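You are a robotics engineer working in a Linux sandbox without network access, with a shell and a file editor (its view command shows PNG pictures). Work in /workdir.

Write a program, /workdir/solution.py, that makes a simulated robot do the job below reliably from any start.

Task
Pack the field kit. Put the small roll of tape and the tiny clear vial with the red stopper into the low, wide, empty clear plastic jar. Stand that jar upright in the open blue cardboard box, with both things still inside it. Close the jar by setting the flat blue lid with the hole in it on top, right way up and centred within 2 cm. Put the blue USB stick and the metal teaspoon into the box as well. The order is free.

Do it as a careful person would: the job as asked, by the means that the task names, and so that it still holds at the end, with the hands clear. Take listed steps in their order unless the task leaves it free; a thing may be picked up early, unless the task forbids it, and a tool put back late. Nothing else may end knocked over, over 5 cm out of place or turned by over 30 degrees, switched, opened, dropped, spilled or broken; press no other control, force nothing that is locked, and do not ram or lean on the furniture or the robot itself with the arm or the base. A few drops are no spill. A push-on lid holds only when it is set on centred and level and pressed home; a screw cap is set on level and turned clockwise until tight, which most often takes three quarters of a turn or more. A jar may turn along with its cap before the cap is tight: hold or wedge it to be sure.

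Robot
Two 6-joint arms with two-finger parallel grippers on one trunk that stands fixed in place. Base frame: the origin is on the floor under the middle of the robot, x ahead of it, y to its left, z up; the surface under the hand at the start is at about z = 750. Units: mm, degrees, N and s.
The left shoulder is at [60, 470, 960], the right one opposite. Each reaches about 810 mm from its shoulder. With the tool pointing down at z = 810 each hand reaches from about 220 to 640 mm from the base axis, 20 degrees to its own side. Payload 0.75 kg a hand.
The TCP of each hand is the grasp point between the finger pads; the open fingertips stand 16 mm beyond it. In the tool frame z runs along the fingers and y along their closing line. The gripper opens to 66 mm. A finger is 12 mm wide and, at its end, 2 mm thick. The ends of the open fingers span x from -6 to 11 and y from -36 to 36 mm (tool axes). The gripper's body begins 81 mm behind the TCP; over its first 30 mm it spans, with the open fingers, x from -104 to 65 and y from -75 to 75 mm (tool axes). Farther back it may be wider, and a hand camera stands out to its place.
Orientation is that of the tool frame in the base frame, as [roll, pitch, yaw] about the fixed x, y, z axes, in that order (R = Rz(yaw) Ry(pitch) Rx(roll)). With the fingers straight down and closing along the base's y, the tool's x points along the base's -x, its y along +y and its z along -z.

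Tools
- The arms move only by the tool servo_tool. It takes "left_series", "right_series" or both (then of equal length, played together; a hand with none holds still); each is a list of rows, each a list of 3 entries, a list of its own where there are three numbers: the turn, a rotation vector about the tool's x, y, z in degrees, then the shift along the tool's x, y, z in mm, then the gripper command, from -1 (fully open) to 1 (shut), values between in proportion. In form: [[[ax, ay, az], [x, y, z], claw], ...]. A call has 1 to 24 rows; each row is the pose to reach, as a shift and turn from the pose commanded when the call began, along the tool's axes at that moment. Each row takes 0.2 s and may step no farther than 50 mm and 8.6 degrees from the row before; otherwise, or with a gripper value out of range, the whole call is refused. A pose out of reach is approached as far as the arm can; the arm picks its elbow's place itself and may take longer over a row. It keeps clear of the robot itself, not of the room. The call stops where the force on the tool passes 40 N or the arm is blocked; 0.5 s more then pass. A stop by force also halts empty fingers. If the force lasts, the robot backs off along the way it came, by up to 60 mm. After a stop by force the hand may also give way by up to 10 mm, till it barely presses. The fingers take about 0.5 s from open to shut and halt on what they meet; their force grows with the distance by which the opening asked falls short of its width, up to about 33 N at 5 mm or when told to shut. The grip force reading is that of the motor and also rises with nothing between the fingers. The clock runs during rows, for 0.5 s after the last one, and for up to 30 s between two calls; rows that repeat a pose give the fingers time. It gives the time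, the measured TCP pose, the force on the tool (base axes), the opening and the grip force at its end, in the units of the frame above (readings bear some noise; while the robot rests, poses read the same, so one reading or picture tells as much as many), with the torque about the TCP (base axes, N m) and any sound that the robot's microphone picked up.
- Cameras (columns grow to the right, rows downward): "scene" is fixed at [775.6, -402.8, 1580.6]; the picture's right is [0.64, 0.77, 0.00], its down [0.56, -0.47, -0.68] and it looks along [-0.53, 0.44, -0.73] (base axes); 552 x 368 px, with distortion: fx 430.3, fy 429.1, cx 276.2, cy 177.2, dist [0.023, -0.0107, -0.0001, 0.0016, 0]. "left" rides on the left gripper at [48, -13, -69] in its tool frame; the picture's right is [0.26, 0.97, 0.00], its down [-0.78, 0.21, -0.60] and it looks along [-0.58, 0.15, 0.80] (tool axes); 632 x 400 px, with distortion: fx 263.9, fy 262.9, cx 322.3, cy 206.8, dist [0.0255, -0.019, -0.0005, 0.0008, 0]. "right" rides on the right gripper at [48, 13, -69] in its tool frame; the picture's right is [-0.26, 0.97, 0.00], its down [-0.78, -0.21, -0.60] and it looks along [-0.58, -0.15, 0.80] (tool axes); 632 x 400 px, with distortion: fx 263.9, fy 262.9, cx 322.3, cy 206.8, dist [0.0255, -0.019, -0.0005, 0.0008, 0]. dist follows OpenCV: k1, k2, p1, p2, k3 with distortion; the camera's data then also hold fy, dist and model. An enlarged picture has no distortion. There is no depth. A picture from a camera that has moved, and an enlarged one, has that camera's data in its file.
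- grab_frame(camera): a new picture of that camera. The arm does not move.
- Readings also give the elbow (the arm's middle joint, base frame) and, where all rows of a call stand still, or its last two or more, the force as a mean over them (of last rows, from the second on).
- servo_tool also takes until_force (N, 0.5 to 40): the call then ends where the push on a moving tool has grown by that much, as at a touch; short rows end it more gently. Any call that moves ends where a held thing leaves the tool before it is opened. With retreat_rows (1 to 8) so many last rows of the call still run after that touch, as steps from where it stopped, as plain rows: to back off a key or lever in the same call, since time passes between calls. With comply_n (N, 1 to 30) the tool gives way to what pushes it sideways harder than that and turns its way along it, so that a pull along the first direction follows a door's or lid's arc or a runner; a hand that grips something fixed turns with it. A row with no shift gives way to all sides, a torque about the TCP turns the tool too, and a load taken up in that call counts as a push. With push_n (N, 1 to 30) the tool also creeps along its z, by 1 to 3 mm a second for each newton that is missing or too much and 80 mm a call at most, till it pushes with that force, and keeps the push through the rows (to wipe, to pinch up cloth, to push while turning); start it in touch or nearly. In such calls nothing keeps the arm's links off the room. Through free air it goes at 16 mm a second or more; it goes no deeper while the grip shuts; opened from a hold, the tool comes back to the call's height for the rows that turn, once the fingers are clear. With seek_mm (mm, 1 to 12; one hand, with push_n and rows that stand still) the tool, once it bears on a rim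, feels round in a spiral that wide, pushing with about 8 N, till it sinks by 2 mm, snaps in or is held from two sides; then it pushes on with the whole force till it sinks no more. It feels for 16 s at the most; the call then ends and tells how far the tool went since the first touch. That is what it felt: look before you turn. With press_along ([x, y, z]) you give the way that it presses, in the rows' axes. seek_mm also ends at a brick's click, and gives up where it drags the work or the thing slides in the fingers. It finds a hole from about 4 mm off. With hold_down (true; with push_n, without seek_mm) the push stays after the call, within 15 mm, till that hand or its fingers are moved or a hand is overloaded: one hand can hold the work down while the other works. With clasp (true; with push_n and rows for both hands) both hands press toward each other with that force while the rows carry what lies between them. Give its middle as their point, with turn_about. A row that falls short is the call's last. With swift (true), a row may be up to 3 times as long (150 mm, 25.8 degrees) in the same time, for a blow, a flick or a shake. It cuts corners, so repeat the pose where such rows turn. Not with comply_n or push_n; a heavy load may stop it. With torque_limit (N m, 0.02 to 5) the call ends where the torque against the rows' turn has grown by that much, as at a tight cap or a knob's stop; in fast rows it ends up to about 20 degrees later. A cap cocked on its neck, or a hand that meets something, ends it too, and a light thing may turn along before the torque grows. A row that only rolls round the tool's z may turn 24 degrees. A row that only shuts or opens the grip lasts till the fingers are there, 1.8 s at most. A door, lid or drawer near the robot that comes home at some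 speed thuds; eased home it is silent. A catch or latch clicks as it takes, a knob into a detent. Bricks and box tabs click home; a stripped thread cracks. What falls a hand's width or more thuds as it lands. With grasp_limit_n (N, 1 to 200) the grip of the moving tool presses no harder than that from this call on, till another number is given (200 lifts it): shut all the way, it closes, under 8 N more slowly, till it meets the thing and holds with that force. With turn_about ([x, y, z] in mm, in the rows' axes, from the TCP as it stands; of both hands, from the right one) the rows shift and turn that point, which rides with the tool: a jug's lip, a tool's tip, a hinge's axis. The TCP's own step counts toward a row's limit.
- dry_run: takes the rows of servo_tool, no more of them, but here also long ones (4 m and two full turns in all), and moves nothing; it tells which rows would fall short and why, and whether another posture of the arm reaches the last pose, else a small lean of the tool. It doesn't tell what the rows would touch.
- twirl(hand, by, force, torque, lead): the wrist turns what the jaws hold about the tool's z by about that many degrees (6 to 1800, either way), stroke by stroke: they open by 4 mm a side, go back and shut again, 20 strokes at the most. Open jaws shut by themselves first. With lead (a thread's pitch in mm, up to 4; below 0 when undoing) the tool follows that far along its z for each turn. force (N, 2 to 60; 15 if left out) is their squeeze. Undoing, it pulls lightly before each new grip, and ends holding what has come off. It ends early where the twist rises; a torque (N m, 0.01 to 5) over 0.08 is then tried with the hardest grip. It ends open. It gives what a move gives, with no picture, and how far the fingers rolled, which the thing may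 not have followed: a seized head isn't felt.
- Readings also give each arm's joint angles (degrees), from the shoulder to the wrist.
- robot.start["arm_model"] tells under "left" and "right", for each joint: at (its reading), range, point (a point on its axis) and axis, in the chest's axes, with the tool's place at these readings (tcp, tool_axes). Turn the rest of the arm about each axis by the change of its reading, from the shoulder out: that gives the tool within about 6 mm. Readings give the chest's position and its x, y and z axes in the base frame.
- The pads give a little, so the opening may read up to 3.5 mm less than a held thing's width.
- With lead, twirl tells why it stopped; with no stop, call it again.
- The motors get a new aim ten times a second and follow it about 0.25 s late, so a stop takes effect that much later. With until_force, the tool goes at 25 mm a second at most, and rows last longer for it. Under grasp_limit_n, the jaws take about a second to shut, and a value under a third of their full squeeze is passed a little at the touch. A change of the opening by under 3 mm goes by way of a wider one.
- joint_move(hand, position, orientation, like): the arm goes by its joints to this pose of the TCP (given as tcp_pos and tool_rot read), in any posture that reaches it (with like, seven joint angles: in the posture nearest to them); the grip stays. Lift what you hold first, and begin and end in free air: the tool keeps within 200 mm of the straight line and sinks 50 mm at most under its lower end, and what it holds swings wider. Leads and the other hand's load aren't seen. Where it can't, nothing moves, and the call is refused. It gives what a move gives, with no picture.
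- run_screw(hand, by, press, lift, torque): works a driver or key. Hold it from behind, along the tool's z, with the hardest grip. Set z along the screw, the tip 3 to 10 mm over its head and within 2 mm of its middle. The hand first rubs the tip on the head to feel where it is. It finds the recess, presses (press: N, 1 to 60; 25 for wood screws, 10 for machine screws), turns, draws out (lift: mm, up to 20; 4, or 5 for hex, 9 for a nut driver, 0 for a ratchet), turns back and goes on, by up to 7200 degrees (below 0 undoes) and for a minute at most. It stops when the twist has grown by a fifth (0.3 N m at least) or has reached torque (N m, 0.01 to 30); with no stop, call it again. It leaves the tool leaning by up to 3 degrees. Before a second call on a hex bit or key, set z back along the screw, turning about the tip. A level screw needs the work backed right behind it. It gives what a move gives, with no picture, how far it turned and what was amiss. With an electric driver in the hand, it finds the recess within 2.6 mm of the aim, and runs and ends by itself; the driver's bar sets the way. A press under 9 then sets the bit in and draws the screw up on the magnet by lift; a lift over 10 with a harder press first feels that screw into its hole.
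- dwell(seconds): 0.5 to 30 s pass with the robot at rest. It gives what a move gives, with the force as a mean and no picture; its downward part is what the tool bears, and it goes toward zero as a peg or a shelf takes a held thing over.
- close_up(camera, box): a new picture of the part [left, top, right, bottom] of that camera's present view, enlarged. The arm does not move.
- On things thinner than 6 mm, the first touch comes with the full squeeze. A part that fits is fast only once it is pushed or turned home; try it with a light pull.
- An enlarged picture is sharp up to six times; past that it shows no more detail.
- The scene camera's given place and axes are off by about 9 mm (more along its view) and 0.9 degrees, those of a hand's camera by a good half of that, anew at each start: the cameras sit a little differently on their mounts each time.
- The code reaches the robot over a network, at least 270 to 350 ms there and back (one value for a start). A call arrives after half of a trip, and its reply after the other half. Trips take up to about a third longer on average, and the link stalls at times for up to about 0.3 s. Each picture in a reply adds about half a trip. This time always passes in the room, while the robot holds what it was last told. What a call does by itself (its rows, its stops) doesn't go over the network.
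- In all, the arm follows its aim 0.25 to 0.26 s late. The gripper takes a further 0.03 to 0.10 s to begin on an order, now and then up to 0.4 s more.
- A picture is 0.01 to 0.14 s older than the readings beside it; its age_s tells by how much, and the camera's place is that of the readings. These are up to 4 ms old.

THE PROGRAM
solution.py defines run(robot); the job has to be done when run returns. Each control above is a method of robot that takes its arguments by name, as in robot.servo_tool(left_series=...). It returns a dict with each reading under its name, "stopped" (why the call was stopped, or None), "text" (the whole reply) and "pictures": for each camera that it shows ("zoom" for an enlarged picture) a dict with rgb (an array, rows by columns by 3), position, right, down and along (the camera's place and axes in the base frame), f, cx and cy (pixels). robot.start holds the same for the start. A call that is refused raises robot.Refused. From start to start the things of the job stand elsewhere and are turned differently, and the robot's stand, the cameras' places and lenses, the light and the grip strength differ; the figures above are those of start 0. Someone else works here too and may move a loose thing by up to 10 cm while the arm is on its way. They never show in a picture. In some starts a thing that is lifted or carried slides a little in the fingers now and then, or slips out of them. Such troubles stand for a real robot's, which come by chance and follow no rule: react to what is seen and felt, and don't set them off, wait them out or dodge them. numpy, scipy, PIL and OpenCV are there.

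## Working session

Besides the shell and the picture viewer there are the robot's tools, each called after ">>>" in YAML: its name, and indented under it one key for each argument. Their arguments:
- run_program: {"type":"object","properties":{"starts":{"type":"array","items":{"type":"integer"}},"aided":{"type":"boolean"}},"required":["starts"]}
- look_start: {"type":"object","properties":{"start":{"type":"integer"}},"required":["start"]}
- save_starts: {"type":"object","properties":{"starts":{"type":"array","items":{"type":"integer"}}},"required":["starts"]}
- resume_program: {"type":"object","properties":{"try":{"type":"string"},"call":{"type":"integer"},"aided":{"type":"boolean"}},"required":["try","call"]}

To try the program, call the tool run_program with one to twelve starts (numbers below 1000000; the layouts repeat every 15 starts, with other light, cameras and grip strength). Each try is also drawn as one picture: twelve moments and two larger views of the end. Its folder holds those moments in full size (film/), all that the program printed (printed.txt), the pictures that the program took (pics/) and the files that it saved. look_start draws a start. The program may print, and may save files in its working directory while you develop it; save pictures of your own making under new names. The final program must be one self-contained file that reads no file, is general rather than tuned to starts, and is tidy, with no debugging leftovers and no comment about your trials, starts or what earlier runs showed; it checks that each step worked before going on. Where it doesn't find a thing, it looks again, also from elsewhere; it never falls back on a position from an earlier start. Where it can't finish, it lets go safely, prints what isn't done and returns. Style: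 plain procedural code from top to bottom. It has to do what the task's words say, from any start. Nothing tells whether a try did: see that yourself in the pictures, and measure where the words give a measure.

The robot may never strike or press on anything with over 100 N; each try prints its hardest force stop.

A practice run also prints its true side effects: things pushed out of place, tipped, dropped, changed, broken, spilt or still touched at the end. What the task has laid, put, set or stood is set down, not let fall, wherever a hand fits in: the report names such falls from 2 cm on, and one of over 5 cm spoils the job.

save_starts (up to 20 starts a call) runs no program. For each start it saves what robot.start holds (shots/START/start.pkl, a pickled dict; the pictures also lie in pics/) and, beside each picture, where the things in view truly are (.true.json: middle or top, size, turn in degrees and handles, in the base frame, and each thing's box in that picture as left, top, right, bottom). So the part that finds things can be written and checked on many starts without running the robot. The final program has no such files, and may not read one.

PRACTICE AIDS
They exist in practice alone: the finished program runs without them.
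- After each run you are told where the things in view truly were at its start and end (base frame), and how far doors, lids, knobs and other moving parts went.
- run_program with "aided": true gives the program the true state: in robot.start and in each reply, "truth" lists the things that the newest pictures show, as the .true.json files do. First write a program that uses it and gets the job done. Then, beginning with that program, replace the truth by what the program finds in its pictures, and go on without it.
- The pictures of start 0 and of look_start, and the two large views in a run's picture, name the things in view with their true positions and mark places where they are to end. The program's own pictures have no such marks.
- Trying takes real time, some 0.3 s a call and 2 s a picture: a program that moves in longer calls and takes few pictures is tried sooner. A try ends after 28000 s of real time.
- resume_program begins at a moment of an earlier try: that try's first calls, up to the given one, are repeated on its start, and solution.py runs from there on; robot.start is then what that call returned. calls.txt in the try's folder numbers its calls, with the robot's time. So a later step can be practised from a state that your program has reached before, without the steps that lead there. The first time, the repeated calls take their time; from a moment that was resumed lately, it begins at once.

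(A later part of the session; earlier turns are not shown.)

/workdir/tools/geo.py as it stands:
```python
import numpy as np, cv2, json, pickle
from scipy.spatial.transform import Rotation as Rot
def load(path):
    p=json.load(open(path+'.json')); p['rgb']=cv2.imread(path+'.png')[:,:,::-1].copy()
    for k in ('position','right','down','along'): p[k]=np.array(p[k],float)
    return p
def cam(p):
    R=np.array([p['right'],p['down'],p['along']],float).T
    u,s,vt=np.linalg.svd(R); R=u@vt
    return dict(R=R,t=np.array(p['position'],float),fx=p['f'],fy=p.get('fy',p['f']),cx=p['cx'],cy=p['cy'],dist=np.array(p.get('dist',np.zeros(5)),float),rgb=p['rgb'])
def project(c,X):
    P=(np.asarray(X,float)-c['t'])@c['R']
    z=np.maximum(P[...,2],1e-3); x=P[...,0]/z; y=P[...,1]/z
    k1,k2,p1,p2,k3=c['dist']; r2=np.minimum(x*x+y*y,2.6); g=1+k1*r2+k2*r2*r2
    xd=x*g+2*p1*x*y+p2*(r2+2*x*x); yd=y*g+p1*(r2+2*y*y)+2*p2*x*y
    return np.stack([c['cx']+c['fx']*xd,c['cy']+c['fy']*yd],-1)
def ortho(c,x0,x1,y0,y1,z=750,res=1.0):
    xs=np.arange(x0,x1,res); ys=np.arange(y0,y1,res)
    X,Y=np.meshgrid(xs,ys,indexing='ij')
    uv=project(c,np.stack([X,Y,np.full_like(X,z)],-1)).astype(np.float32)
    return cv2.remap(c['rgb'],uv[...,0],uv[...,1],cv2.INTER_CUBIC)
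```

View /workdir/view/a.png

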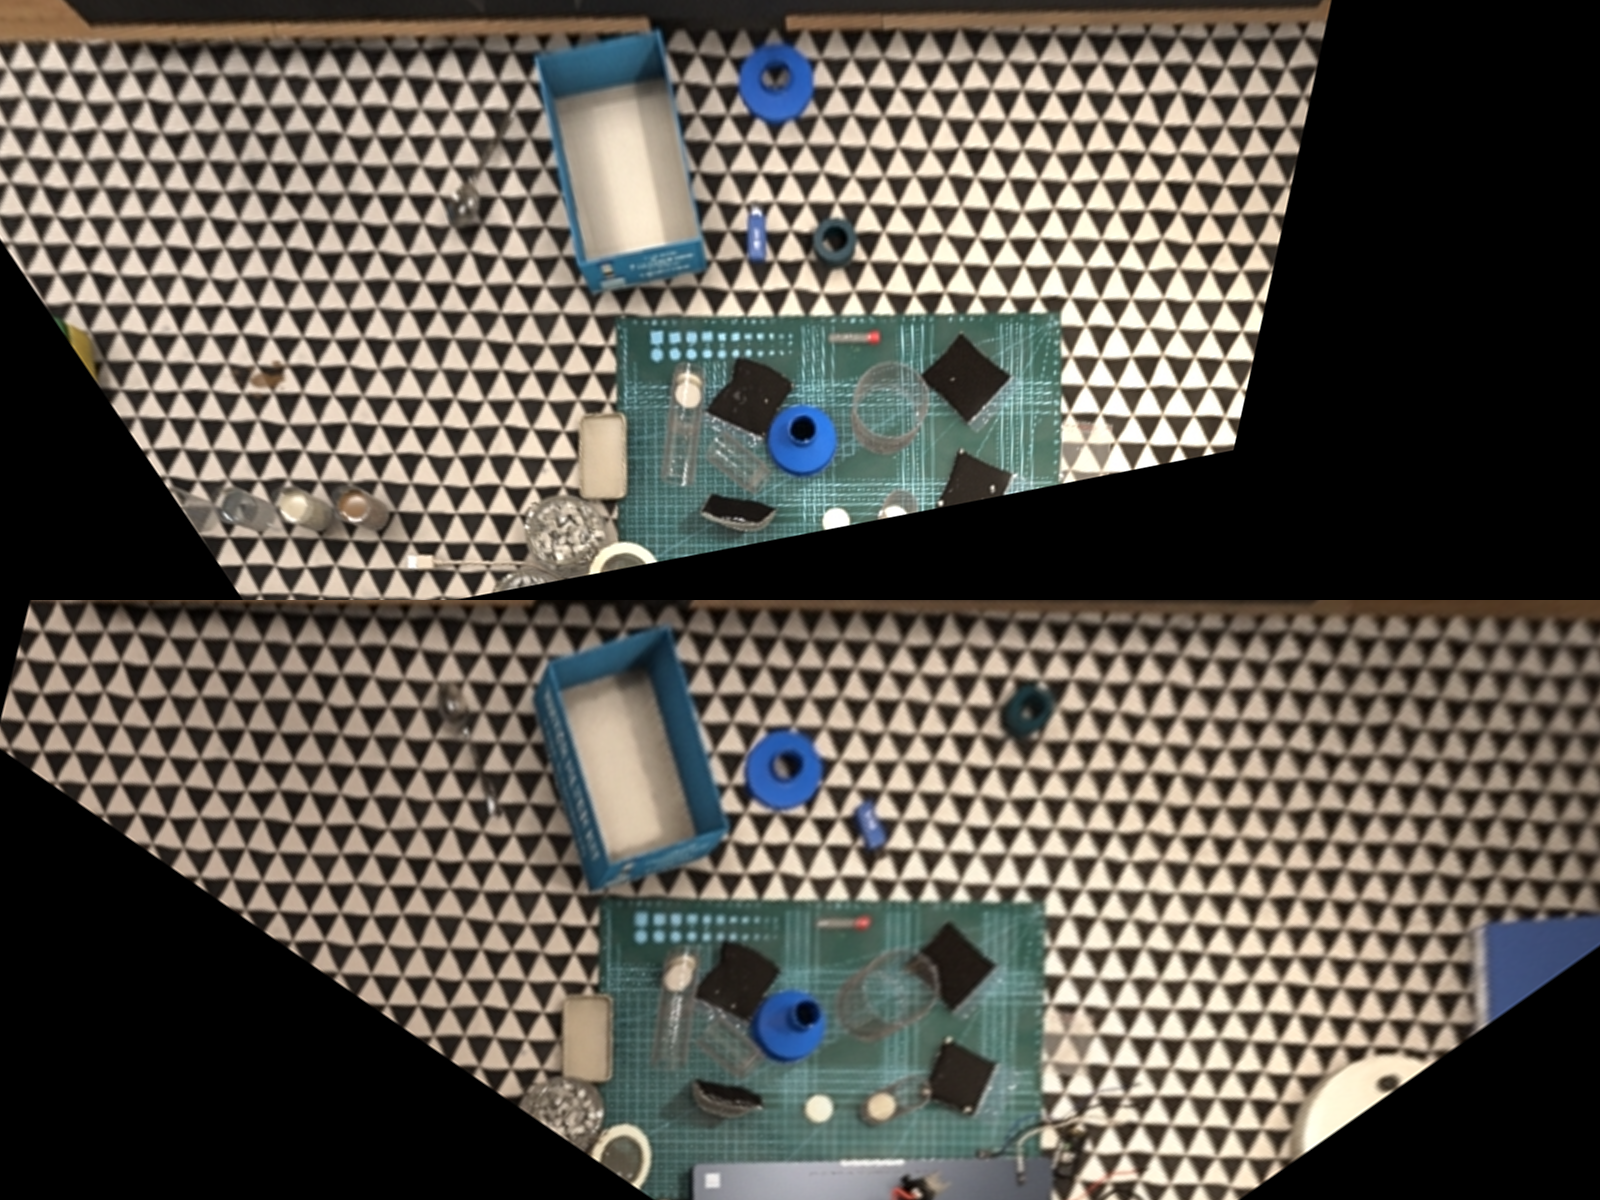

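```bash
cd /workdir; cat > solution.py <<'EOF'
import numpy as np, pickle, time, os, sys
from scipy.spatial.transform import Rotation as Rot
LOG=[]
def toolR(head,lean=0,spin=0):
    return (Rot.from_euler('z',head,degrees=True)*Rot.from_euler('y',-lean,degrees=True)*Rot.from_euler('z',spin,degrees=True)*Rot.from_euler('xyz',[180,0,180],degrees=True)).as_matrix()
def run(robot):
    cmd={}; grip={'left':-1,'right':-1}
    def call(name,tag='',**kw):
        try:
            r=getattr(robot,name)(**kw); LOG.append((name,tag,kw,{h:(p.copy(),R.copy()) for h,(p,R) in cmd.items()},r))
            if r.get('stopped'): print(name,tag,r['stopped'])
            return r
        except robot.Refused as e: print('REFUSED',name,tag,e)
    def jm(h,p,R):
        cmd[h]=(np.array(p,float),R)
        call('joint_move',hand=h,position=[float(x) for x in p],orientation=[float(x) for x in Rot.from_matrix(R).as_euler('xyz',degrees=True)])
    def sv(h,p,R=None,step=25,tag='',hold=1):
        p=np.array(p,float); p0,R0=cmd[h]
        if R is None: R=R0
        rv=Rot.from_matrix(R0.T@R).as_rotvec(degrees=True); d=R0.T@(p-p0)
        n=int(max(1,np.ceil(np.linalg.norm(d)/step),np.ceil(np.linalg.norm(rv)/6)))
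        n=min(n,22)
        rows=[[(rv*k/n).tolist(),(d*k/n).tolist(),grip[h]] for k in list(range(1,n+1))+[n]*hold]
        cmd[h]=(p,R)
        return call('servo_tool',tag=tag,**{h+'_series':rows})
    S={'left':1,'right':-1}
    for h in S: jm(h,[230,470*S[h],960],toolR(0,0))
    call('dwell',seconds=1.0)
    call('grab_frame',camera='scene',tag='map')
    for j in range(3):
        for i in range(3):
            call('close_up',tag='map',camera='scene',box=[i*184,j*122,i*184+184,j*122+123])
    def head(h,p): return np.degrees(np.arctan2(p[1]-470*S[h],p[0]-60))
    P={'left':[([260,330,900],0,0),([260,330,830],0,0),([260,330,830],0,60),([260,330,830],0,-60),([330,200,900],0,0),([330,200,830],0,0),([330,200,830],20,0),([420,230,830],0,0),([420,230,830],0,80),([330,60,880],0,0),([330,60,880],20,0),([320,-60,880],25,0),([320,-100,860],30,0),([480,200,860],0,0),([520,200,830],10,30),([590,220,860],20,0),([480,200,900],-10,0),([300,330,920],-20,0)],
       'right':[([260,-330,900],0,0),([260,-330,820],0,0),([260,-330,820],0,60),([260,-330,820],0,-60),([380,-250,820],0,0),([380,-250,820],0,-80),([330,-100,880],0,0),([330,0,880],15,0),([380,-250,900],-20,0)]}
    for h in P:
        for p,l,s in P[h]:
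            sv(h,p,toolR(head(h,p),l,s),tag='pose')
            call('dwell',seconds=1.0,tag='pose')
            call('grab_frame',camera=h,tag='pose')
        for g in (1,0.5,0,-1):
            grip[h]=g; sv(h,cmd[h][0],hold=3,tag='grip'); call('grab_frame',camera=h,tag='grip')
        p=np.array([330,200*S[h],860.]); sv(h,p,toolR(head(h,p)))
        for d in ([0,0,-4],[0,0,4],[4,0,0],[-4,0,0],[0,4,0],[0,-4,0]):
            for k in range(8):
                p=p+d; sv(h,p,tag='small',hold=0)
        for k in range(4): call('dwell',seconds=2.0,tag='creep')
        sv(h,[230,470*S[h],960],toolR(0,0))
    pickle.dump(LOG,open('log.pkl','wb'))
EOF
```

```text
(no output)
```

>>> run_program:
  starts: [0,8]
  aided: true

```text
start 0: the program ran to its end; ended at 314 s after 218 calls; force stops 0; side effects: none; picture: runs/003_start0/film.png
truly, at the start (base frame, mm): tape roll middle [248.0, 276.0, 759.0], turned 101.0 degrees; collecting jar middle [615.0, 232.0, 778.0], turned -90.0 degrees; small vial middle [535.0, 196.0, 757.0], turned 0.0 degrees; kit box inside top [323.0, -43.0, 752.0], turned 174.0 degrees; jar lid middle [345.0, 117.0, 757.0], turned -82.0 degrees; usb stick middle [425.0, 70.0, 754.0], turned -107.0 degrees; open kit box middle [323.0, -43.0, 776.0], turned 174.0 degrees; teaspoon middle [282.0, -271.0, 757.0], turned -101.0 degrees; vial stopper middle [535.0, 221.0, 758.0], turned 0.0 degrees; porcelain sand sachet middle [575.0, 310.0, 758.0]; foam disc middle [583.0, 36.0, 767.0], turned 83.0 degrees; filter tube middle [598.0, 34.0, 769.0], turned 83.0 degrees; quartz sand sachet middle [591.0, 99.0, 759.0]
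truly, at the end (base frame, mm): tape roll middle [248.0, 276.0, 759.0], turned 101.0 degrees; collecting jar middle [615.0, 232.0, 778.0], turned -90.0 degrees; small vial middle [535.0, 196.0, 757.0], turned 0.0 degrees; kit box inside top [323.0, -43.0, 752.0], turned 174.0 degrees; jar lid middle [345.0, 117.0, 757.0], turned -82.0 degrees; usb stick middle [425.0, 70.0, 754.0], turned -107.0 degrees; open kit box middle [323.0, -43.0, 776.0], turned 174.0 degrees; teaspoon middle [282.0, -271.0, 757.0], turned -101.0 degrees; sponge middle [555.0, -620.0, 766.0]; porcelain sand sachet middle [575.0, 310.0, 758.0]; vial stopper middle [535.0, 221.0, 758.0], turned 0.0 degrees
truly, parts that move: salt jar clasp turns from 0 (shut) to 155 (open) degrees: 155 at the start, 155 to 155 on the way, 155 at the end

start 8: the program ran to its end; ended at 293 s after 218 calls; force stops 0; side effects: none; picture: runs/003_start8/film.png
truly, at the start (base frame, mm): tape roll middle [420.0, 253.0, 759.0], turned 133.0 degrees; collecting jar middle [615.0, 132.0, 778.0], turned -90.0 degrees; small vial middle [535.0, 96.0, 757.0], turned 0.0 degrees; kit box inside top [401.0, -88.0, 752.0], turned 2.0 degrees; jar lid middle [266.0, 40.0, 757.0], turned -22.0 degrees; usb stick middle [466.0, 68.0, 754.0], turned 92.0 degrees; open kit box middle [401.0, -88.0, 776.0], turned 2.0 degrees; teaspoon middle [427.0, -276.0, 757.0], turned 126.0 degrees; foam disc middle [583.0, -64.0, 767.0], turned 83.0 degrees; filter tube middle [598.0, -66.0, 769.0], turned 83.0 degrees; filter pad middle [593.0, -65.0, 764.0], turned 84.0 degrees; vial stopper middle [535.0, 121.0, 758.0], turned 0.0 degrees; quartz sand sachet middle [591.0, -1.0, 759.0]; filter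 tube middle [649.0, -72.0, 769.0], turned 83.0 degrees; porcelain sand sachet middle [575.0, 211.0, 758.0]; enamel dish middle [651.0, -153.0, 756.0], turned -90.0 degrees
truly, at the end (base frame, mm): tape roll middle [420.0, 253.0, 759.0], turned 133.0 degrees; collecting jar middle [615.0, 132.0, 778.0], turned -90.0 degrees; small vial middle [535.0, 96.0, 757.0], turned 0.0 degrees; kit box inside top [401.0, -88.0, 752.0], turned 2.0 degrees; jar lid middle [266.0, 40.0, 757.0], turned -22.0 degrees; usb stick middle [466.0, 68.0, 754.0], turned 92.0 degrees; open kit box middle [401.0, -88.0, 776.0], turned 2.0 degrees; teaspoon middle [427.0, -276.0, 757.0], turned 126.0 degrees
truly, parts that move: salt jar clasp turns from 0 (shut) to 155 (open) degrees: 155 at the start, 155 to 155 on the way, 155 at the end
```

```bash
ls /workdir/runs
```

```text
002_start0
003_start0
003_start8
```

```bash
cd /workdir; cat >> tools/geo.py <<'EOF'

def rx(a): return Rot.from_euler('x',a,degrees=True).as_matrix()
def ry(a): return Rot.from_euler('y',a,degrees=True).as_matrix()
def rz(a): return Rot.from_euler('z',a,degrees=True).as_matrix()
class Arm:
    def __init__(s,m):
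        idx=[0,1,3,4,5,6]
        s.at=np.array(m['at'])[idx]; s.pt=np.array(m['point'])[idx]+[0,0,960]; s.ax=np.array(m['axis'])[idx]; s.ax/=np.linalg.norm(s.ax,axis=1)[:,None]
        s.tcp=np.array(m['tcp'])+[0,0,960]; s.R=np.array(m['tool_axes']).T
        u,_,vt=np.linalg.svd(s.R); s.R=u@vt
    def fk(s,q):
        R=np.eye(3); t=np.zeros(3); ax=[];pt=[]
        for i in range(6):
            ax.append(R@s.ax[i]); pt.append(R@s.pt[i]+t)
            Ri=Rot.from_rotvec(s.ax[i]*np.radians(q[i]-s.at[i])).as_matrix()
            t=t+R@(s.pt[i]-Ri@s.pt[i]); R=R@Ri
        p=R@s.tcp+t
        J=np.array([np.r_[np.cross(a,p-b)*np.pi/180,a] for a,b in zip(ax,pt)]).T
        return p,R@s.R,J
    def ik(s,p,R,q):
        q=np.array(q,float)
        for _ in range(30):
            p0,R0,J=s.fk(q); e=np.r_[p-p0,Rot.from_matrix(R@R0.T).as_rotvec(degrees=True)]
            q+=np.clip(np.linalg.solve(J.T@J+1e-4*np.eye(6),J.T@e),-10,10)
        return q
def pose(r,h): return np.array(r[h+'_tcp_pos']),Rot.from_euler('xyz',r[h+'_tool_rot'],degrees=True).as_matrix()
def joints(r,h): return np.array(r[h+'_joint angles'])[[0,1,3,4,5,6]]
EOF
python3 - <<'EOF'
import sys; sys.path.insert(0,'tools')
from geo import *
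np.set_printoptions(precision=1,suppress=True,linewidth=200,floatmode='fixed')
L=pickle.load(open('runs/003_start0/log.pkl','rb')); st=pickle.load(open('shots/0/start.pkl','rb'))
A={h:Arm(st['arm_model'][h]) for h in ('left','right')}
h='left'
for name,tag,kw,cmd,r in L:
    if name=='servo_tool': h='left' if 'left_series' in kw else 'right'
    if name in('servo_tool','dwell') and tag and h=='left':
        p,R=pose(r,h); q=joints(r,h); qc=A[h].ik(*cmd[h],q); pf,Rf,_=A[h].fk(q)
        print(name[:2],tag,'cmd',cmd[h][0],'err',p-cmd[h][0],'dq',q-qc,'fk',pf-p,'F',np.array(r[h+'_force']))
EOF
```

```text
se pose cmd [260.0 330.0 900.0] err [-3.0  4.0 -3.1] dq [-0.5  0.1  0.6  0.2  0.2 -0.3] fk [ 0.1 -0.1  0.1] F [-9.7  7.3  1.0]
dw pose cmd [260.0 330.0 900.0] err [-2.5  3.5 -2.8] dq [-0.5  0.2  0.5  0.2  0.2 -0.3] fk [ 0.1  0.1 -0.2] F [-7.8  6.4  0.4]
se pose cmd [260.0 330.0 830.0] err [0.7 0.4 1.5] dq [-0.3 -0.2 -0.2  0.4  0.3 -0.5] fk [ 0.0 -0.4 -0.1] F [ 2.9 -0.4  7.6]
dw pose cmd [260.0 330.0 830.0] err [0.3 0.6 1.1] dq [-0.3 -0.2 -0.1  0.4  0.2 -0.5] fk [ 0.1 -0.4 -0.0] F [ 1.6 -0.1  7.6]
se pose cmd [260.0 330.0 830.0] err [-0.5 -0.2 -0.6] dq [ 0.0  0.1  0.0  0.0 -0.1  0.1] fk [0.2 0.2 0.1] F [ 0.0 -0.1  5.7]
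dw pose cmd [260.0 330.0 830.0] err [-0.8  0.0 -0.8] dq [ 0.0  0.1  0.0  0.0 -0.1  0.1] fk [ 0.5 -0.0  0.3] F [0.0 0.2 5.1]
se pose cmd [260.0 330.0 830.0] err [-1.0  0.7 -1.6] dq [-0.0  0.3  0.1  0.2 -0.2 -0.2] fk [ 0.0 -0.3 -0.1] F [ 2.1 -3.4  4.7]
dw pose cmd [260.0 330.0 830.0] err [-1.3  0.9 -1.8] dq [-0.0  0.3  0.2  0.2 -0.3 -0.2] fk [-0.0 -0.2 -0.2] F [ 1.5 -1.7  4.2]
se pose cmd [330.0 200.0 900.0] err [-2.9  3.2 -5.0] dq [-0.0  0.0  1.0 -0.0 -0.5 -0.1] fk [-0.1 -0.1  0.1] F [-10.0  11.3  -2.1]
dw pose cmd [330.0 200.0 900.0] err [-2.6  2.7 -4.7] dq [-0.0  0.0  0.9 -0.0 -0.4 -0.1] fk [-0.3  0.2  0.2] F [-9.0 10.1 -1.0]
se pose cmd [330.0 200.0 830.0] err [-1.4  0.7 -0.9] dq [ 0.1 -0.0  0.3 -0.0 -0.1 -0.2] fk [-0.1 -0.1  0.0] F [ 2.1 -3.1  6.8]
dw pose cmd [330.0 200.0 830.0] err [-1.7  1.1 -1.4] dq [ 0.1 -0.0  0.3 -0.0 -0.1 -0.2] fk [ 0.2 -0.5  0.5] F [ 1.7 -2.1  6.0]
se pose cmd [330.0 200.0 830.0] err [ -3.4   3.8 -12.9] dq [-0.0  1.9 -0.1 -0.2  0.4  0.3] fk [-0.0  0.1  0.2] F [10.6 -9.9 -6.4]
dw pose cmd [330.0 200.0 830.0] err [ -3.7   4.1 -12.8] dq [-0.0  1.9 -0.0 -0.2  0.4  0.4] fk [-0.2  0.3 -0.3] F [ 8.7 -8.6 -6.0]
se pose cmd [420.0 230.0 830.0] err [-4.8  1.3 -3.5] dq [ 0.2 -0.1  1.0  0.1 -0.4 -0.3] fk [-0.0 -0.2  0.0] F [-13.4   9.4   0.6]
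dw pose cmd [420.0 230.0 830.0] err [-4.3  1.1 -3.4] dq [ 0.1  0.0  0.9  0.1 -0.3 -0.3] fk [-0.1  0.5 -0.4] F [-12.5   7.5   1.9]
se pose cmd [420.0 230.0 830.0] err [-4.0  2.1 -4.5] dq [ 0.0  0.2  0.6  0.0 -0.1 -0.3] fk [0.2 0.1 0.1] F [-7.8  5.0  2.1]
dw pose cmd [420.0 230.0 830.0] err [-3.7  1.9 -4.4] dq [ 0.0  0.2  0.6  0.0 -0.1 -0.3] fk [-0.1  0.3 -0.0] F [-7.1  4.1  1.7]
se pose cmd [330.0  60.0 880.0] err [-2.8  4.2 -7.2] dq [ 0.1  0.1  1.4 -0.1 -0.6  0.4] fk [-0.2  0.1 -0.5] F [-10.1  17.0  -1.5]
dw pose cmd [330.0  60.0 880.0] err [-2.6  3.8 -7.0] dq [ 0.1  0.1  1.3 -0.1 -0.6  0.4] fk [-0.1  0.0 -0.2] F [-9.2 14.6 -0.5]
se pose cmd [330.0  60.0 880.0] err [ -3.1   4.0 -21.0] dq [ 0.1  2.4 -0.0 -0.0  0.3 -0.1] fk [ 0.0 -0.3 -0.1] F [ 10.4 -14.7  -4.2]
dw pose cmd [330.0  60.0 880.0] err [ -3.3   4.3 -20.9] dq [ 0.1  2.3  0.1 -0.0  0.3 -0.1] fk [-0.0 -0.2  0.1] F [  9.6 -13.6  -3.6]
se pose cmd [320.0 -60.0 880.0] err [ 0.1  4.0 -6.6] dq [-0.3  0.3  0.6  0.2  0.1 -0.1] fk [ 0.4  0.3 -0.1] F [-7.8 20.3 -0.9]
dw pose cmd [320.0 -60.0 880.0] err [ 0.2  3.5 -6.3] dq [-0.2  0.3  0.5  0.2  0.2 -0.1] fk [-0.5  0.1  0.1] F [-8.1 17.1  0.1]
se pose cmd [ 320.0 -100.0  860.0] err [-2.2  7.3 -9.0] dq [-0.1 -0.1  1.6 -0.0 -0.1 -0.1] fk [-0.0 -0.2  0.2] F [-8.6 20.0  2.9]
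dw pose cmd [ 320.0 -100.0  860.0] err [-2.2  6.6 -8.8] dq [-0.1 -0.1  1.5 -0.0 -0.1 -0.1] fk [0.2 0.1 0.6] F [-7.2 17.0  2.1]
se pose cmd [480.0 200.0 860.0] err [ -5.5   2.4 -10.8] dq [ 0.1  0.7  1.1  0.1 -0.4  0.1] fk [ 0.2  0.1 -0.2] F [-13.5   8.8  -2.5]
dw pose cmd [480.0 200.0 860.0] err [ -4.7   2.3 -10.7] dq [ 0.1  0.7  1.0  0.1 -0.3  0.1] fk [-0.5  0.0  0.2] F [-11.0   5.8  -2.3]
se pose cmd [520.0 200.0 830.0] err [-1.6  0.1 -2.6] dq [ 0.1  0.2  0.1 -0.0  0.0 -0.1] fk [ 0.2 -0.1  0.0] F [ 4.4 -2.6  5.2]
dw pose cmd [520.0 200.0 830.0] err [-2.0  0.3 -3.3] dq [ 0.1  0.2  0.2 -0.0  0.0 -0.1] fk [ 0.1 -0.1  0.2] F [ 2.9 -2.6  6.0]
se pose cmd [590.0 220.0 860.0] err [-6.1  0.9 -8.4] dq [ 0.2  0.2  1.0 -0.1  0.2  0.2] fk [-0.5 -0.2 -0.1] F [-19.3   8.7   1.3]
dw pose cmd [590.0 220.0 860.0] err [-5.6  0.8 -8.1] dq [ 0.1  0.3  0.9 -0.1  0.2  0.2] fk [-0.3  0.7 -0.8] F [-13.9   6.2   1.9]
se pose cmd [480.0 200.0 900.0] err [-2.1  2.3 -6.0] dq [-0.0  0.2  0.9 -0.2 -0.4  0.1] fk [ 0.2  0.2 -0.2] F [-16.1  11.4  -0.6]
dw pose cmd [480.0 200.0 900.0] err [-2.0  2.1 -5.9] dq [-0.0  0.2  0.8 -0.2 -0.4  0.1] fk [0.4 0.2 0.2] F [-13.5   9.5  -1.4]
se pose cmd [300.0 330.0 920.0] err [-1.3 -0.7 -9.9] dq [ 0.2  2.1 -0.1 -0.0 -0.1  0.0] fk [-0.0  0.2 -0.1] F [12.9 -9.5 -1.4]
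dw pose cmd [300.0 330.0 920.0] err [ -1.6  -0.4 -10.0] dq [ 0.2  2.0 -0.0 -0.0 -0.2  0.0] fk [ 0.1 -0.0  0.1] F [11.5 -7.7 -2.4]
se grip cmd [300.0 330.0 920.0] err [-1.9  0.1 -9.6] dq [ 0.1  1.7  0.2 -0.0 -0.4  0.0] fk [0.4 0.0 0.2] F [13.5 -7.2 -2.3]
se grip cmd [300.0 330.0 920.0] err [-1.9  0.5 -9.5] dq [ 0.2  1.7  0.3 -0.1 -0.4  0.0] fk [-0.2 -0.2 -0.2] F [ 7.6 -3.8 -4.2]
se grip cmd [300.0 330.0 920.0] err [-2.2  0.2 -9.3] dq [ 0.1  1.6  0.3 -0.0 -0.4 -0.1] fk [0.3 0.2 0.1] F [ 4.6 -4.4 -4.3]
se grip cmd [300.0 330.0 920.0] err [-2.2  0.5 -9.2] dq [ 0.1  1.6  0.3 -0.1 -0.3 -0.1] fk [0.2 0.3 0.1] F [ 5.7 -2.7 -3.5]
se small cmd [330.0 200.0 856.0] err [-3.0  1.9  0.2] dq [-0.0 -0.2  0.2  0.2  0.7 -0.1] fk [ 0.0  0.3 -0.0] F [-2.4  2.1  4.9]
se small cmd [330.0 200.0 852.0] err [-1.6  0.5 -0.2] dq [-0.0  0.1  0.0  0.2  0.5 -0.2] fk [-0.0  0.4 -0.3] F [-0.8  0.0  4.5]
se small cmd [330.0 200.0 848.0] err [-1.0  0.0  0.7] dq [-0.0  0.0 -0.1  0.2  0.5 -0.2] fk [ 0.1  0.2 -0.3] F [ 2.2 -3.2  6.2]
se small cmd [330.0 200.0 844.0] err [-1.1  0.4  1.5] dq [-0.0 -0.1 -0.1  0.2  0.5 -0.2] fk [ 0.3 -0.3  0.1] F [ 2.5 -2.3  7.0]
se small cmd [330.0 200.0 840.0] err [-0.5 -0.3  0.9] dq [-0.0  0.1 -0.2  0.2  0.5 -0.2] fk [-0.1  0.2 -0.4] F [ 2.3 -1.6  6.3]
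se small cmd [330.0 200.0 836.0] err [-0.1 -0.5  0.6] dq [-0.0  0.1 -0.3  0.2  0.6 -0.2] fk [-0.2  0.1  0.1] F [ 2.5 -3.1  5.9]
se small cmd [330.0 200.0 832.0] err [-0.2 -0.4  0.3] dq [-0.0  0.1 -0.2  0.2  0.5 -0.2] fk [-0.4  0.3 -0.1] F [ 1.1 -2.0  6.8]
se small cmd [330.0 200.0 828.0] err [-0.1 -0.5  0.4] dq [-0.0  0.2 -0.4  0.2  0.6 -0.2] fk [-0.2  0.1 -0.2] F [ 1.6 -1.6  7.0]
se small cmd [330.0 200.0 832.0] err [-0.3 -0.3 -3.9] dq [-0.0  0.7 -0.1  0.2 -0.1 -0.2] fk [-0.2  0.1 -0.3] F [ 3.5 -3.3  2.9]
se small cmd [330.0 200.0 836.0] err [-2.0  1.6 -7.9] dq [-0.0  1.2  0.1  0.2 -0.1 -0.2] fk [-0.3 -0.0 -0.3] F [ 1.0 -1.4 -1.8]
se small cmd [330.0 200.0 840.0] err [ -3.5   3.1 -12.0] dq [-0.0  1.7  0.3  0.2 -0.2 -0.2] fk [-0.2 -0.1 -0.1] F [-0.2  0.6 -5.2]
se small cmd [330.0 200.0 844.0] err [ -4.4   4.1 -15.5] dq [-0.0  2.2  0.4  0.1 -0.4 -0.2] fk [ 0.1 -0.1 -0.2] F [ 1.4 -1.2 -8.2]
se small cmd [330.0 200.0 848.0] err [ -5.4   5.1 -17.4] dq [-0.0  2.3  0.6  0.1 -0.3 -0.2] fk [-0.1  0.1 -0.2] F [  0.8  -0.7 -10.5]
se small cmd [330.0 200.0 852.0] err [ -6.0   5.8 -17.2] dq [-0.0  2.2  0.8  0.1 -0.2 -0.2] fk [-0.6  0.4 -0.4] F [ -0.4   2.0 -10.1]
se small cmd [330.0 200.0 856.0] err [ -6.0   5.9 -18.1] dq [-0.0  2.2  0.8  0.1 -0.4 -0.2] fk [-0.2 -0.0 -0.0] F [ -1.4   1.0 -10.3]
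se small cmd [330.0 200.0 860.0] err [ -6.0   5.8 -18.1] dq [-0.0  2.2  0.9  0.1 -0.4 -0.2] fk [-0.2  0.1  0.1] F [ -0.2   1.2 -10.1]
se small cmd [334.0 200.0 860.0] err [ -6.3   4.3 -14.8] dq [ 0.1  1.7  0.8  0.1 -0.4  0.1] fk [ 0.5 -0.0  0.1] F [-3.8  2.2 -8.6]
se small cmd [338.0 200.0 860.0] err [ -6.3   3.3 -11.8] dq [ 0.2  1.3  0.8  0.1 -0.2  0.3] fk [ 0.2  0.1 -0.0] F [-4.6  5.1 -5.1]
se small cmd [342.0 200.0 860.0] err [-5.7  2.7 -8.9] dq [ 0.2  0.8  0.8  0.1 -0.3  0.3] fk [ 0.3 -0.1 -0.1] F [-8.4  7.4 -3.9]
se small cmd [346.0 200.0 860.0] err [-4.9  2.7 -6.3] dq [ 0.1  0.4  0.9  0.1 -0.3  0.1] fk [ 0.2  0.1 -0.1] F [-9.6  8.5 -0.6]
se small cmd [350.0 200.0 860.0] err [-4.6  2.1 -4.3] dq [ 0.2  0.0  0.9  0.1 -0.4  0.2] fk [-0.1 -0.4  0.1] F [-11.5   9.8  -0.2]
se small cmd [354.0 200.0 860.0] err [-4.6  1.8 -4.1] dq [ 0.2  0.1  0.9  0.1 -0.4  0.2] fk [-0.3  0.2 -0.5] F [-12.0  10.4  -0.5]
se small cmd [358.0 200.0 860.0] err [-4.4  2.3 -3.9] dq [ 0.1  0.0  0.9  0.1 -0.2  0.2] fk [ 0.1  0.2 -0.0] F [-11.7  10.7   0.0]
se small cmd [362.0 200.0 860.0] err [-4.0  3.0 -4.0] dq [ 0.1  0.0  0.9  0.1 -0.2  0.0] fk [-0.6 -0.2 -0.4] F [-11.7  10.5  -0.6]
se small cmd [358.0 200.0 860.0] err [-0.6  1.8 -4.2] dq [-0.2  0.5  0.2  0.1  0.1 -0.3] fk [-0.4  0.5 -0.2] F [1.2 0.4 3.1]
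se small cmd [354.0 200.0 860.0] err [-0.6  2.2 -6.4] dq [-0.2  1.0 -0.1  0.1  0.1 -0.3] fk [-0.2 -0.3 -0.1] F [ 7.9 -5.9  2.4]
se small cmd [350.0 200.0 860.0] err [-0.8  2.2 -8.8] dq [-0.2  1.4 -0.2  0.1  0.2 -0.3] fk [-0.2 -0.1 -0.3] F [ 8.5 -6.5  0.2]
se small cmd [346.0 200.0 860.0] err [ -0.7   2.6 -11.5] dq [-0.2  1.9 -0.2  0.1  0.2 -0.3] fk [-0.7 -0.1 -0.5] F [11.4 -8.5 -1.1]
se small cmd [342.0 200.0 860.0] err [ -2.1   2.8 -14.2] dq [-0.2  2.2 -0.2  0.1  0.2 -0.3] fk [ 0.1  0.2 -0.0] F [ 12.2 -11.0  -4.0]
se small cmd [338.0 200.0 860.0] err [ -1.4   3.2 -13.8] dq [-0.2  2.3 -0.3  0.1  0.3 -0.3] fk [-0.3 -0.4 -0.2] F [ 12.4 -11.3  -3.5]
se small cmd [334.0 200.0 860.0] err [ -2.6   2.8 -12.8] dq [-0.1  2.0 -0.2  0.1  0.3 -0.1] fk [ 0.3 -0.1  0.2] F [ 12.5 -10.3  -3.1]
se small cmd [330.0 200.0 860.0] err [ -2.8   3.6 -12.9] dq [-0.1  2.0 -0.0  0.1  0.3 -0.3] fk [-0.2 -0.0 -0.1] F [ 12.9 -11.9  -4.9]
se small cmd [330.0 204.0 860.0] err [ -3.3   1.6 -13.7] dq [ 0.1  2.2 -0.2  0.1  0.2  0.1] fk [-0.1  0.2  0.0] F [ 11.4 -12.5  -3.9]
se small cmd [330.0 208.0 860.0] err [ -3.5   2.0 -13.0] dq [ 0.2  2.1 -0.2  0.1  0.3  0.1] fk [-0.2 -0.2 -0.3] F [ 10.6 -13.0  -3.0]
se small cmd [330.0 212.0 860.0] err [ -3.1   1.7 -13.3] dq [ 0.1  2.2 -0.2  0.1  0.2  0.0] fk [ 0.1 -0.1  0.2] F [ 11.5 -10.8  -4.1]
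se small cmd [330.0 216.0 860.0] err [ -3.1   1.2 -13.5] dq [ 0.1  2.2 -0.3  0.1  0.1  0.1] fk [ 0.3 -0.2  0.5] F [ 10.9 -11.9  -3.9]
se small cmd [330.0 220.0 860.0] err [ -3.0   1.3 -13.3] dq [ 0.1  2.3 -0.2  0.1  0.2  0.0] fk [-0.1  0.4 -0.6] F [ 12.4 -11.7  -3.9]
se small cmd [330.0 224.0 860.0] err [ -2.9   1.4 -12.1] dq [ 0.1  2.1 -0.2  0.1  0.4  0.1] fk [-0.2  0.6 -0.3] F [ 11.4 -11.5  -3.8]
se small cmd [330.0 228.0 860.0] err [ -3.2   0.9 -12.4] dq [ 0.2  2.1 -0.3  0.1  0.3  0.2] fk [-0.3 -0.1  0.1] F [ 10.9 -12.0  -4.2]
se small cmd [330.0 232.0 860.0] err [ -3.9   1.3 -12.3] dq [ 0.3  2.0 -0.2  0.1  0.3  0.2] fk [-0.2 -0.5  0.3] F [ 12.1 -10.8  -3.8]
se small cmd [330.0 228.0 860.0] err [ -4.6   4.9 -12.4] dq [-0.1  1.6  0.5  0.1 -0.0 -0.2] fk [-0.1 -0.4  0.0] F [-2.9  4.7 -7.7]
se small cmd [330.0 224.0 860.0] err [ -3.9   4.2 -10.2] dq [-0.0  1.2  0.7  0.1 -0.2 -0.2] fk [-0.4 -0.3 -0.2] F [-5.5  5.6 -3.6]
se small cmd [330.0 220.0 860.0] err [-3.7  2.9 -7.1] dq [-0.0  0.8  0.6  0.1 -0.1 -0.2] fk [-0.0  0.2 -0.5] F [-6.9  8.0 -2.8]
se small cmd [330.0 216.0 860.0] err [-3.5  3.2 -4.8] dq [-0.1  0.4  0.7  0.1 -0.2 -0.1] fk [-0.0  0.3 -0.7] F [-8.4  9.3 -0.2]
se small cmd [330.0 212.0 860.0] err [-2.8  3.7 -3.4] dq [-0.1 -0.0  0.9  0.1 -0.2 -0.3] fk [-0.6  0.1 -0.0] F [-9.6 10.1 -0.3]
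se small cmd [330.0 208.0 860.0] err [-2.4  4.1 -3.5] dq [-0.2  0.0  0.7  0.1 -0.2 -0.3] fk [ 0.3 -0.3  0.2] F [-10.1  12.1   0.1]
se small cmd [330.0 204.0 860.0] err [-3.2  3.3 -3.5] dq [-0.1  0.0  0.8  0.1 -0.3 -0.1] fk [ 0.2 -0.0  0.1] F [-10.2  10.2   0.3]
se small cmd [330.0 200.0 860.0] err [-3.0  3.3 -3.2] dq [-0.0 -0.0  0.8  0.1 -0.2 -0.2] fk [-0.3 -0.4  0.1] F [-9.2 10.5  0.8]
dw creep cmd [330.0 200.0 860.0] err [-2.5  2.5 -3.3] dq [-0.0  0.1  0.6  0.1 -0.1 -0.2] fk [-0.2 -0.1  0.4] F [-8.3  9.4  1.3]
dw creep cmd [330.0 200.0 860.0] err [-2.2  2.0 -3.3] dq [-0.0  0.2  0.5  0.1 -0.1 -0.2] fk [-0.2  0.0  0.1] F [-6.5  6.8  0.9]
dw creep cmd [330.0 200.0 860.0] err [-2.3  1.9 -3.0] dq [-0.0  0.2  0.5 -0.0 -0.1 -0.2] fk [ 0.1  0.4 -0.2] F [-6.0  6.3  1.7]
dw creep cmd [330.0 200.0 860.0] err [-2.2  1.6 -3.0] dq [-0.0  0.3  0.4 -0.0 -0.1 -0.2] fk [ 0.4  0.3 -0.4] F [-4.5  4.6  2.5]
```

```bash
cd /workdir; cat >> tools/geo.py <<'EOF'
def mosaic(cams,x0,x1,y0,y1,z=750,res=1.0):
    xs=np.arange(x0,x1,res); ys=np.arange(y0,y1,res)
    X,Y=np.meshgrid(xs,ys,indexing='ij'); P=np.stack([X,Y,np.full_like(X,z)],-1)
    out=np.zeros(X.shape+(3,),np.uint8); ok=np.zeros(X.shape,bool)
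    for c in cams:
        uv=project(c,P).astype(np.float32); h,w=c['rgb'].shape[:2]
        m=(uv[...,0]>=0)&(uv[...,0]<=w-1)&(uv[...,1]>=0)&(uv[...,1]<=h-1)
        out[m]=cv2.remap(c['rgb'],uv[...,0],uv[...,1],cv2.INTER_LINEAR)[m]; ok|=m
    return out,ok
EOF
python3 - <<'EOF'
import sys; sys.path.insert(0,'tools')
from geo import *
ims=[]
for s in (0,8):
    L=pickle.load(open(f'runs/003_start{s}/log.pkl','rb'))
    cams=[cam(list(r['pictures'].values())[0]) for name,tag,kw,cmd,r in L if tag=='map']
    M,ok=mosaic(cams,150,750,-700,800); ims.append(M[:,:,::-1])
cv2.imwrite('view/a.png',np.vstack(ims))
EOF
```

```text
(no output)
```

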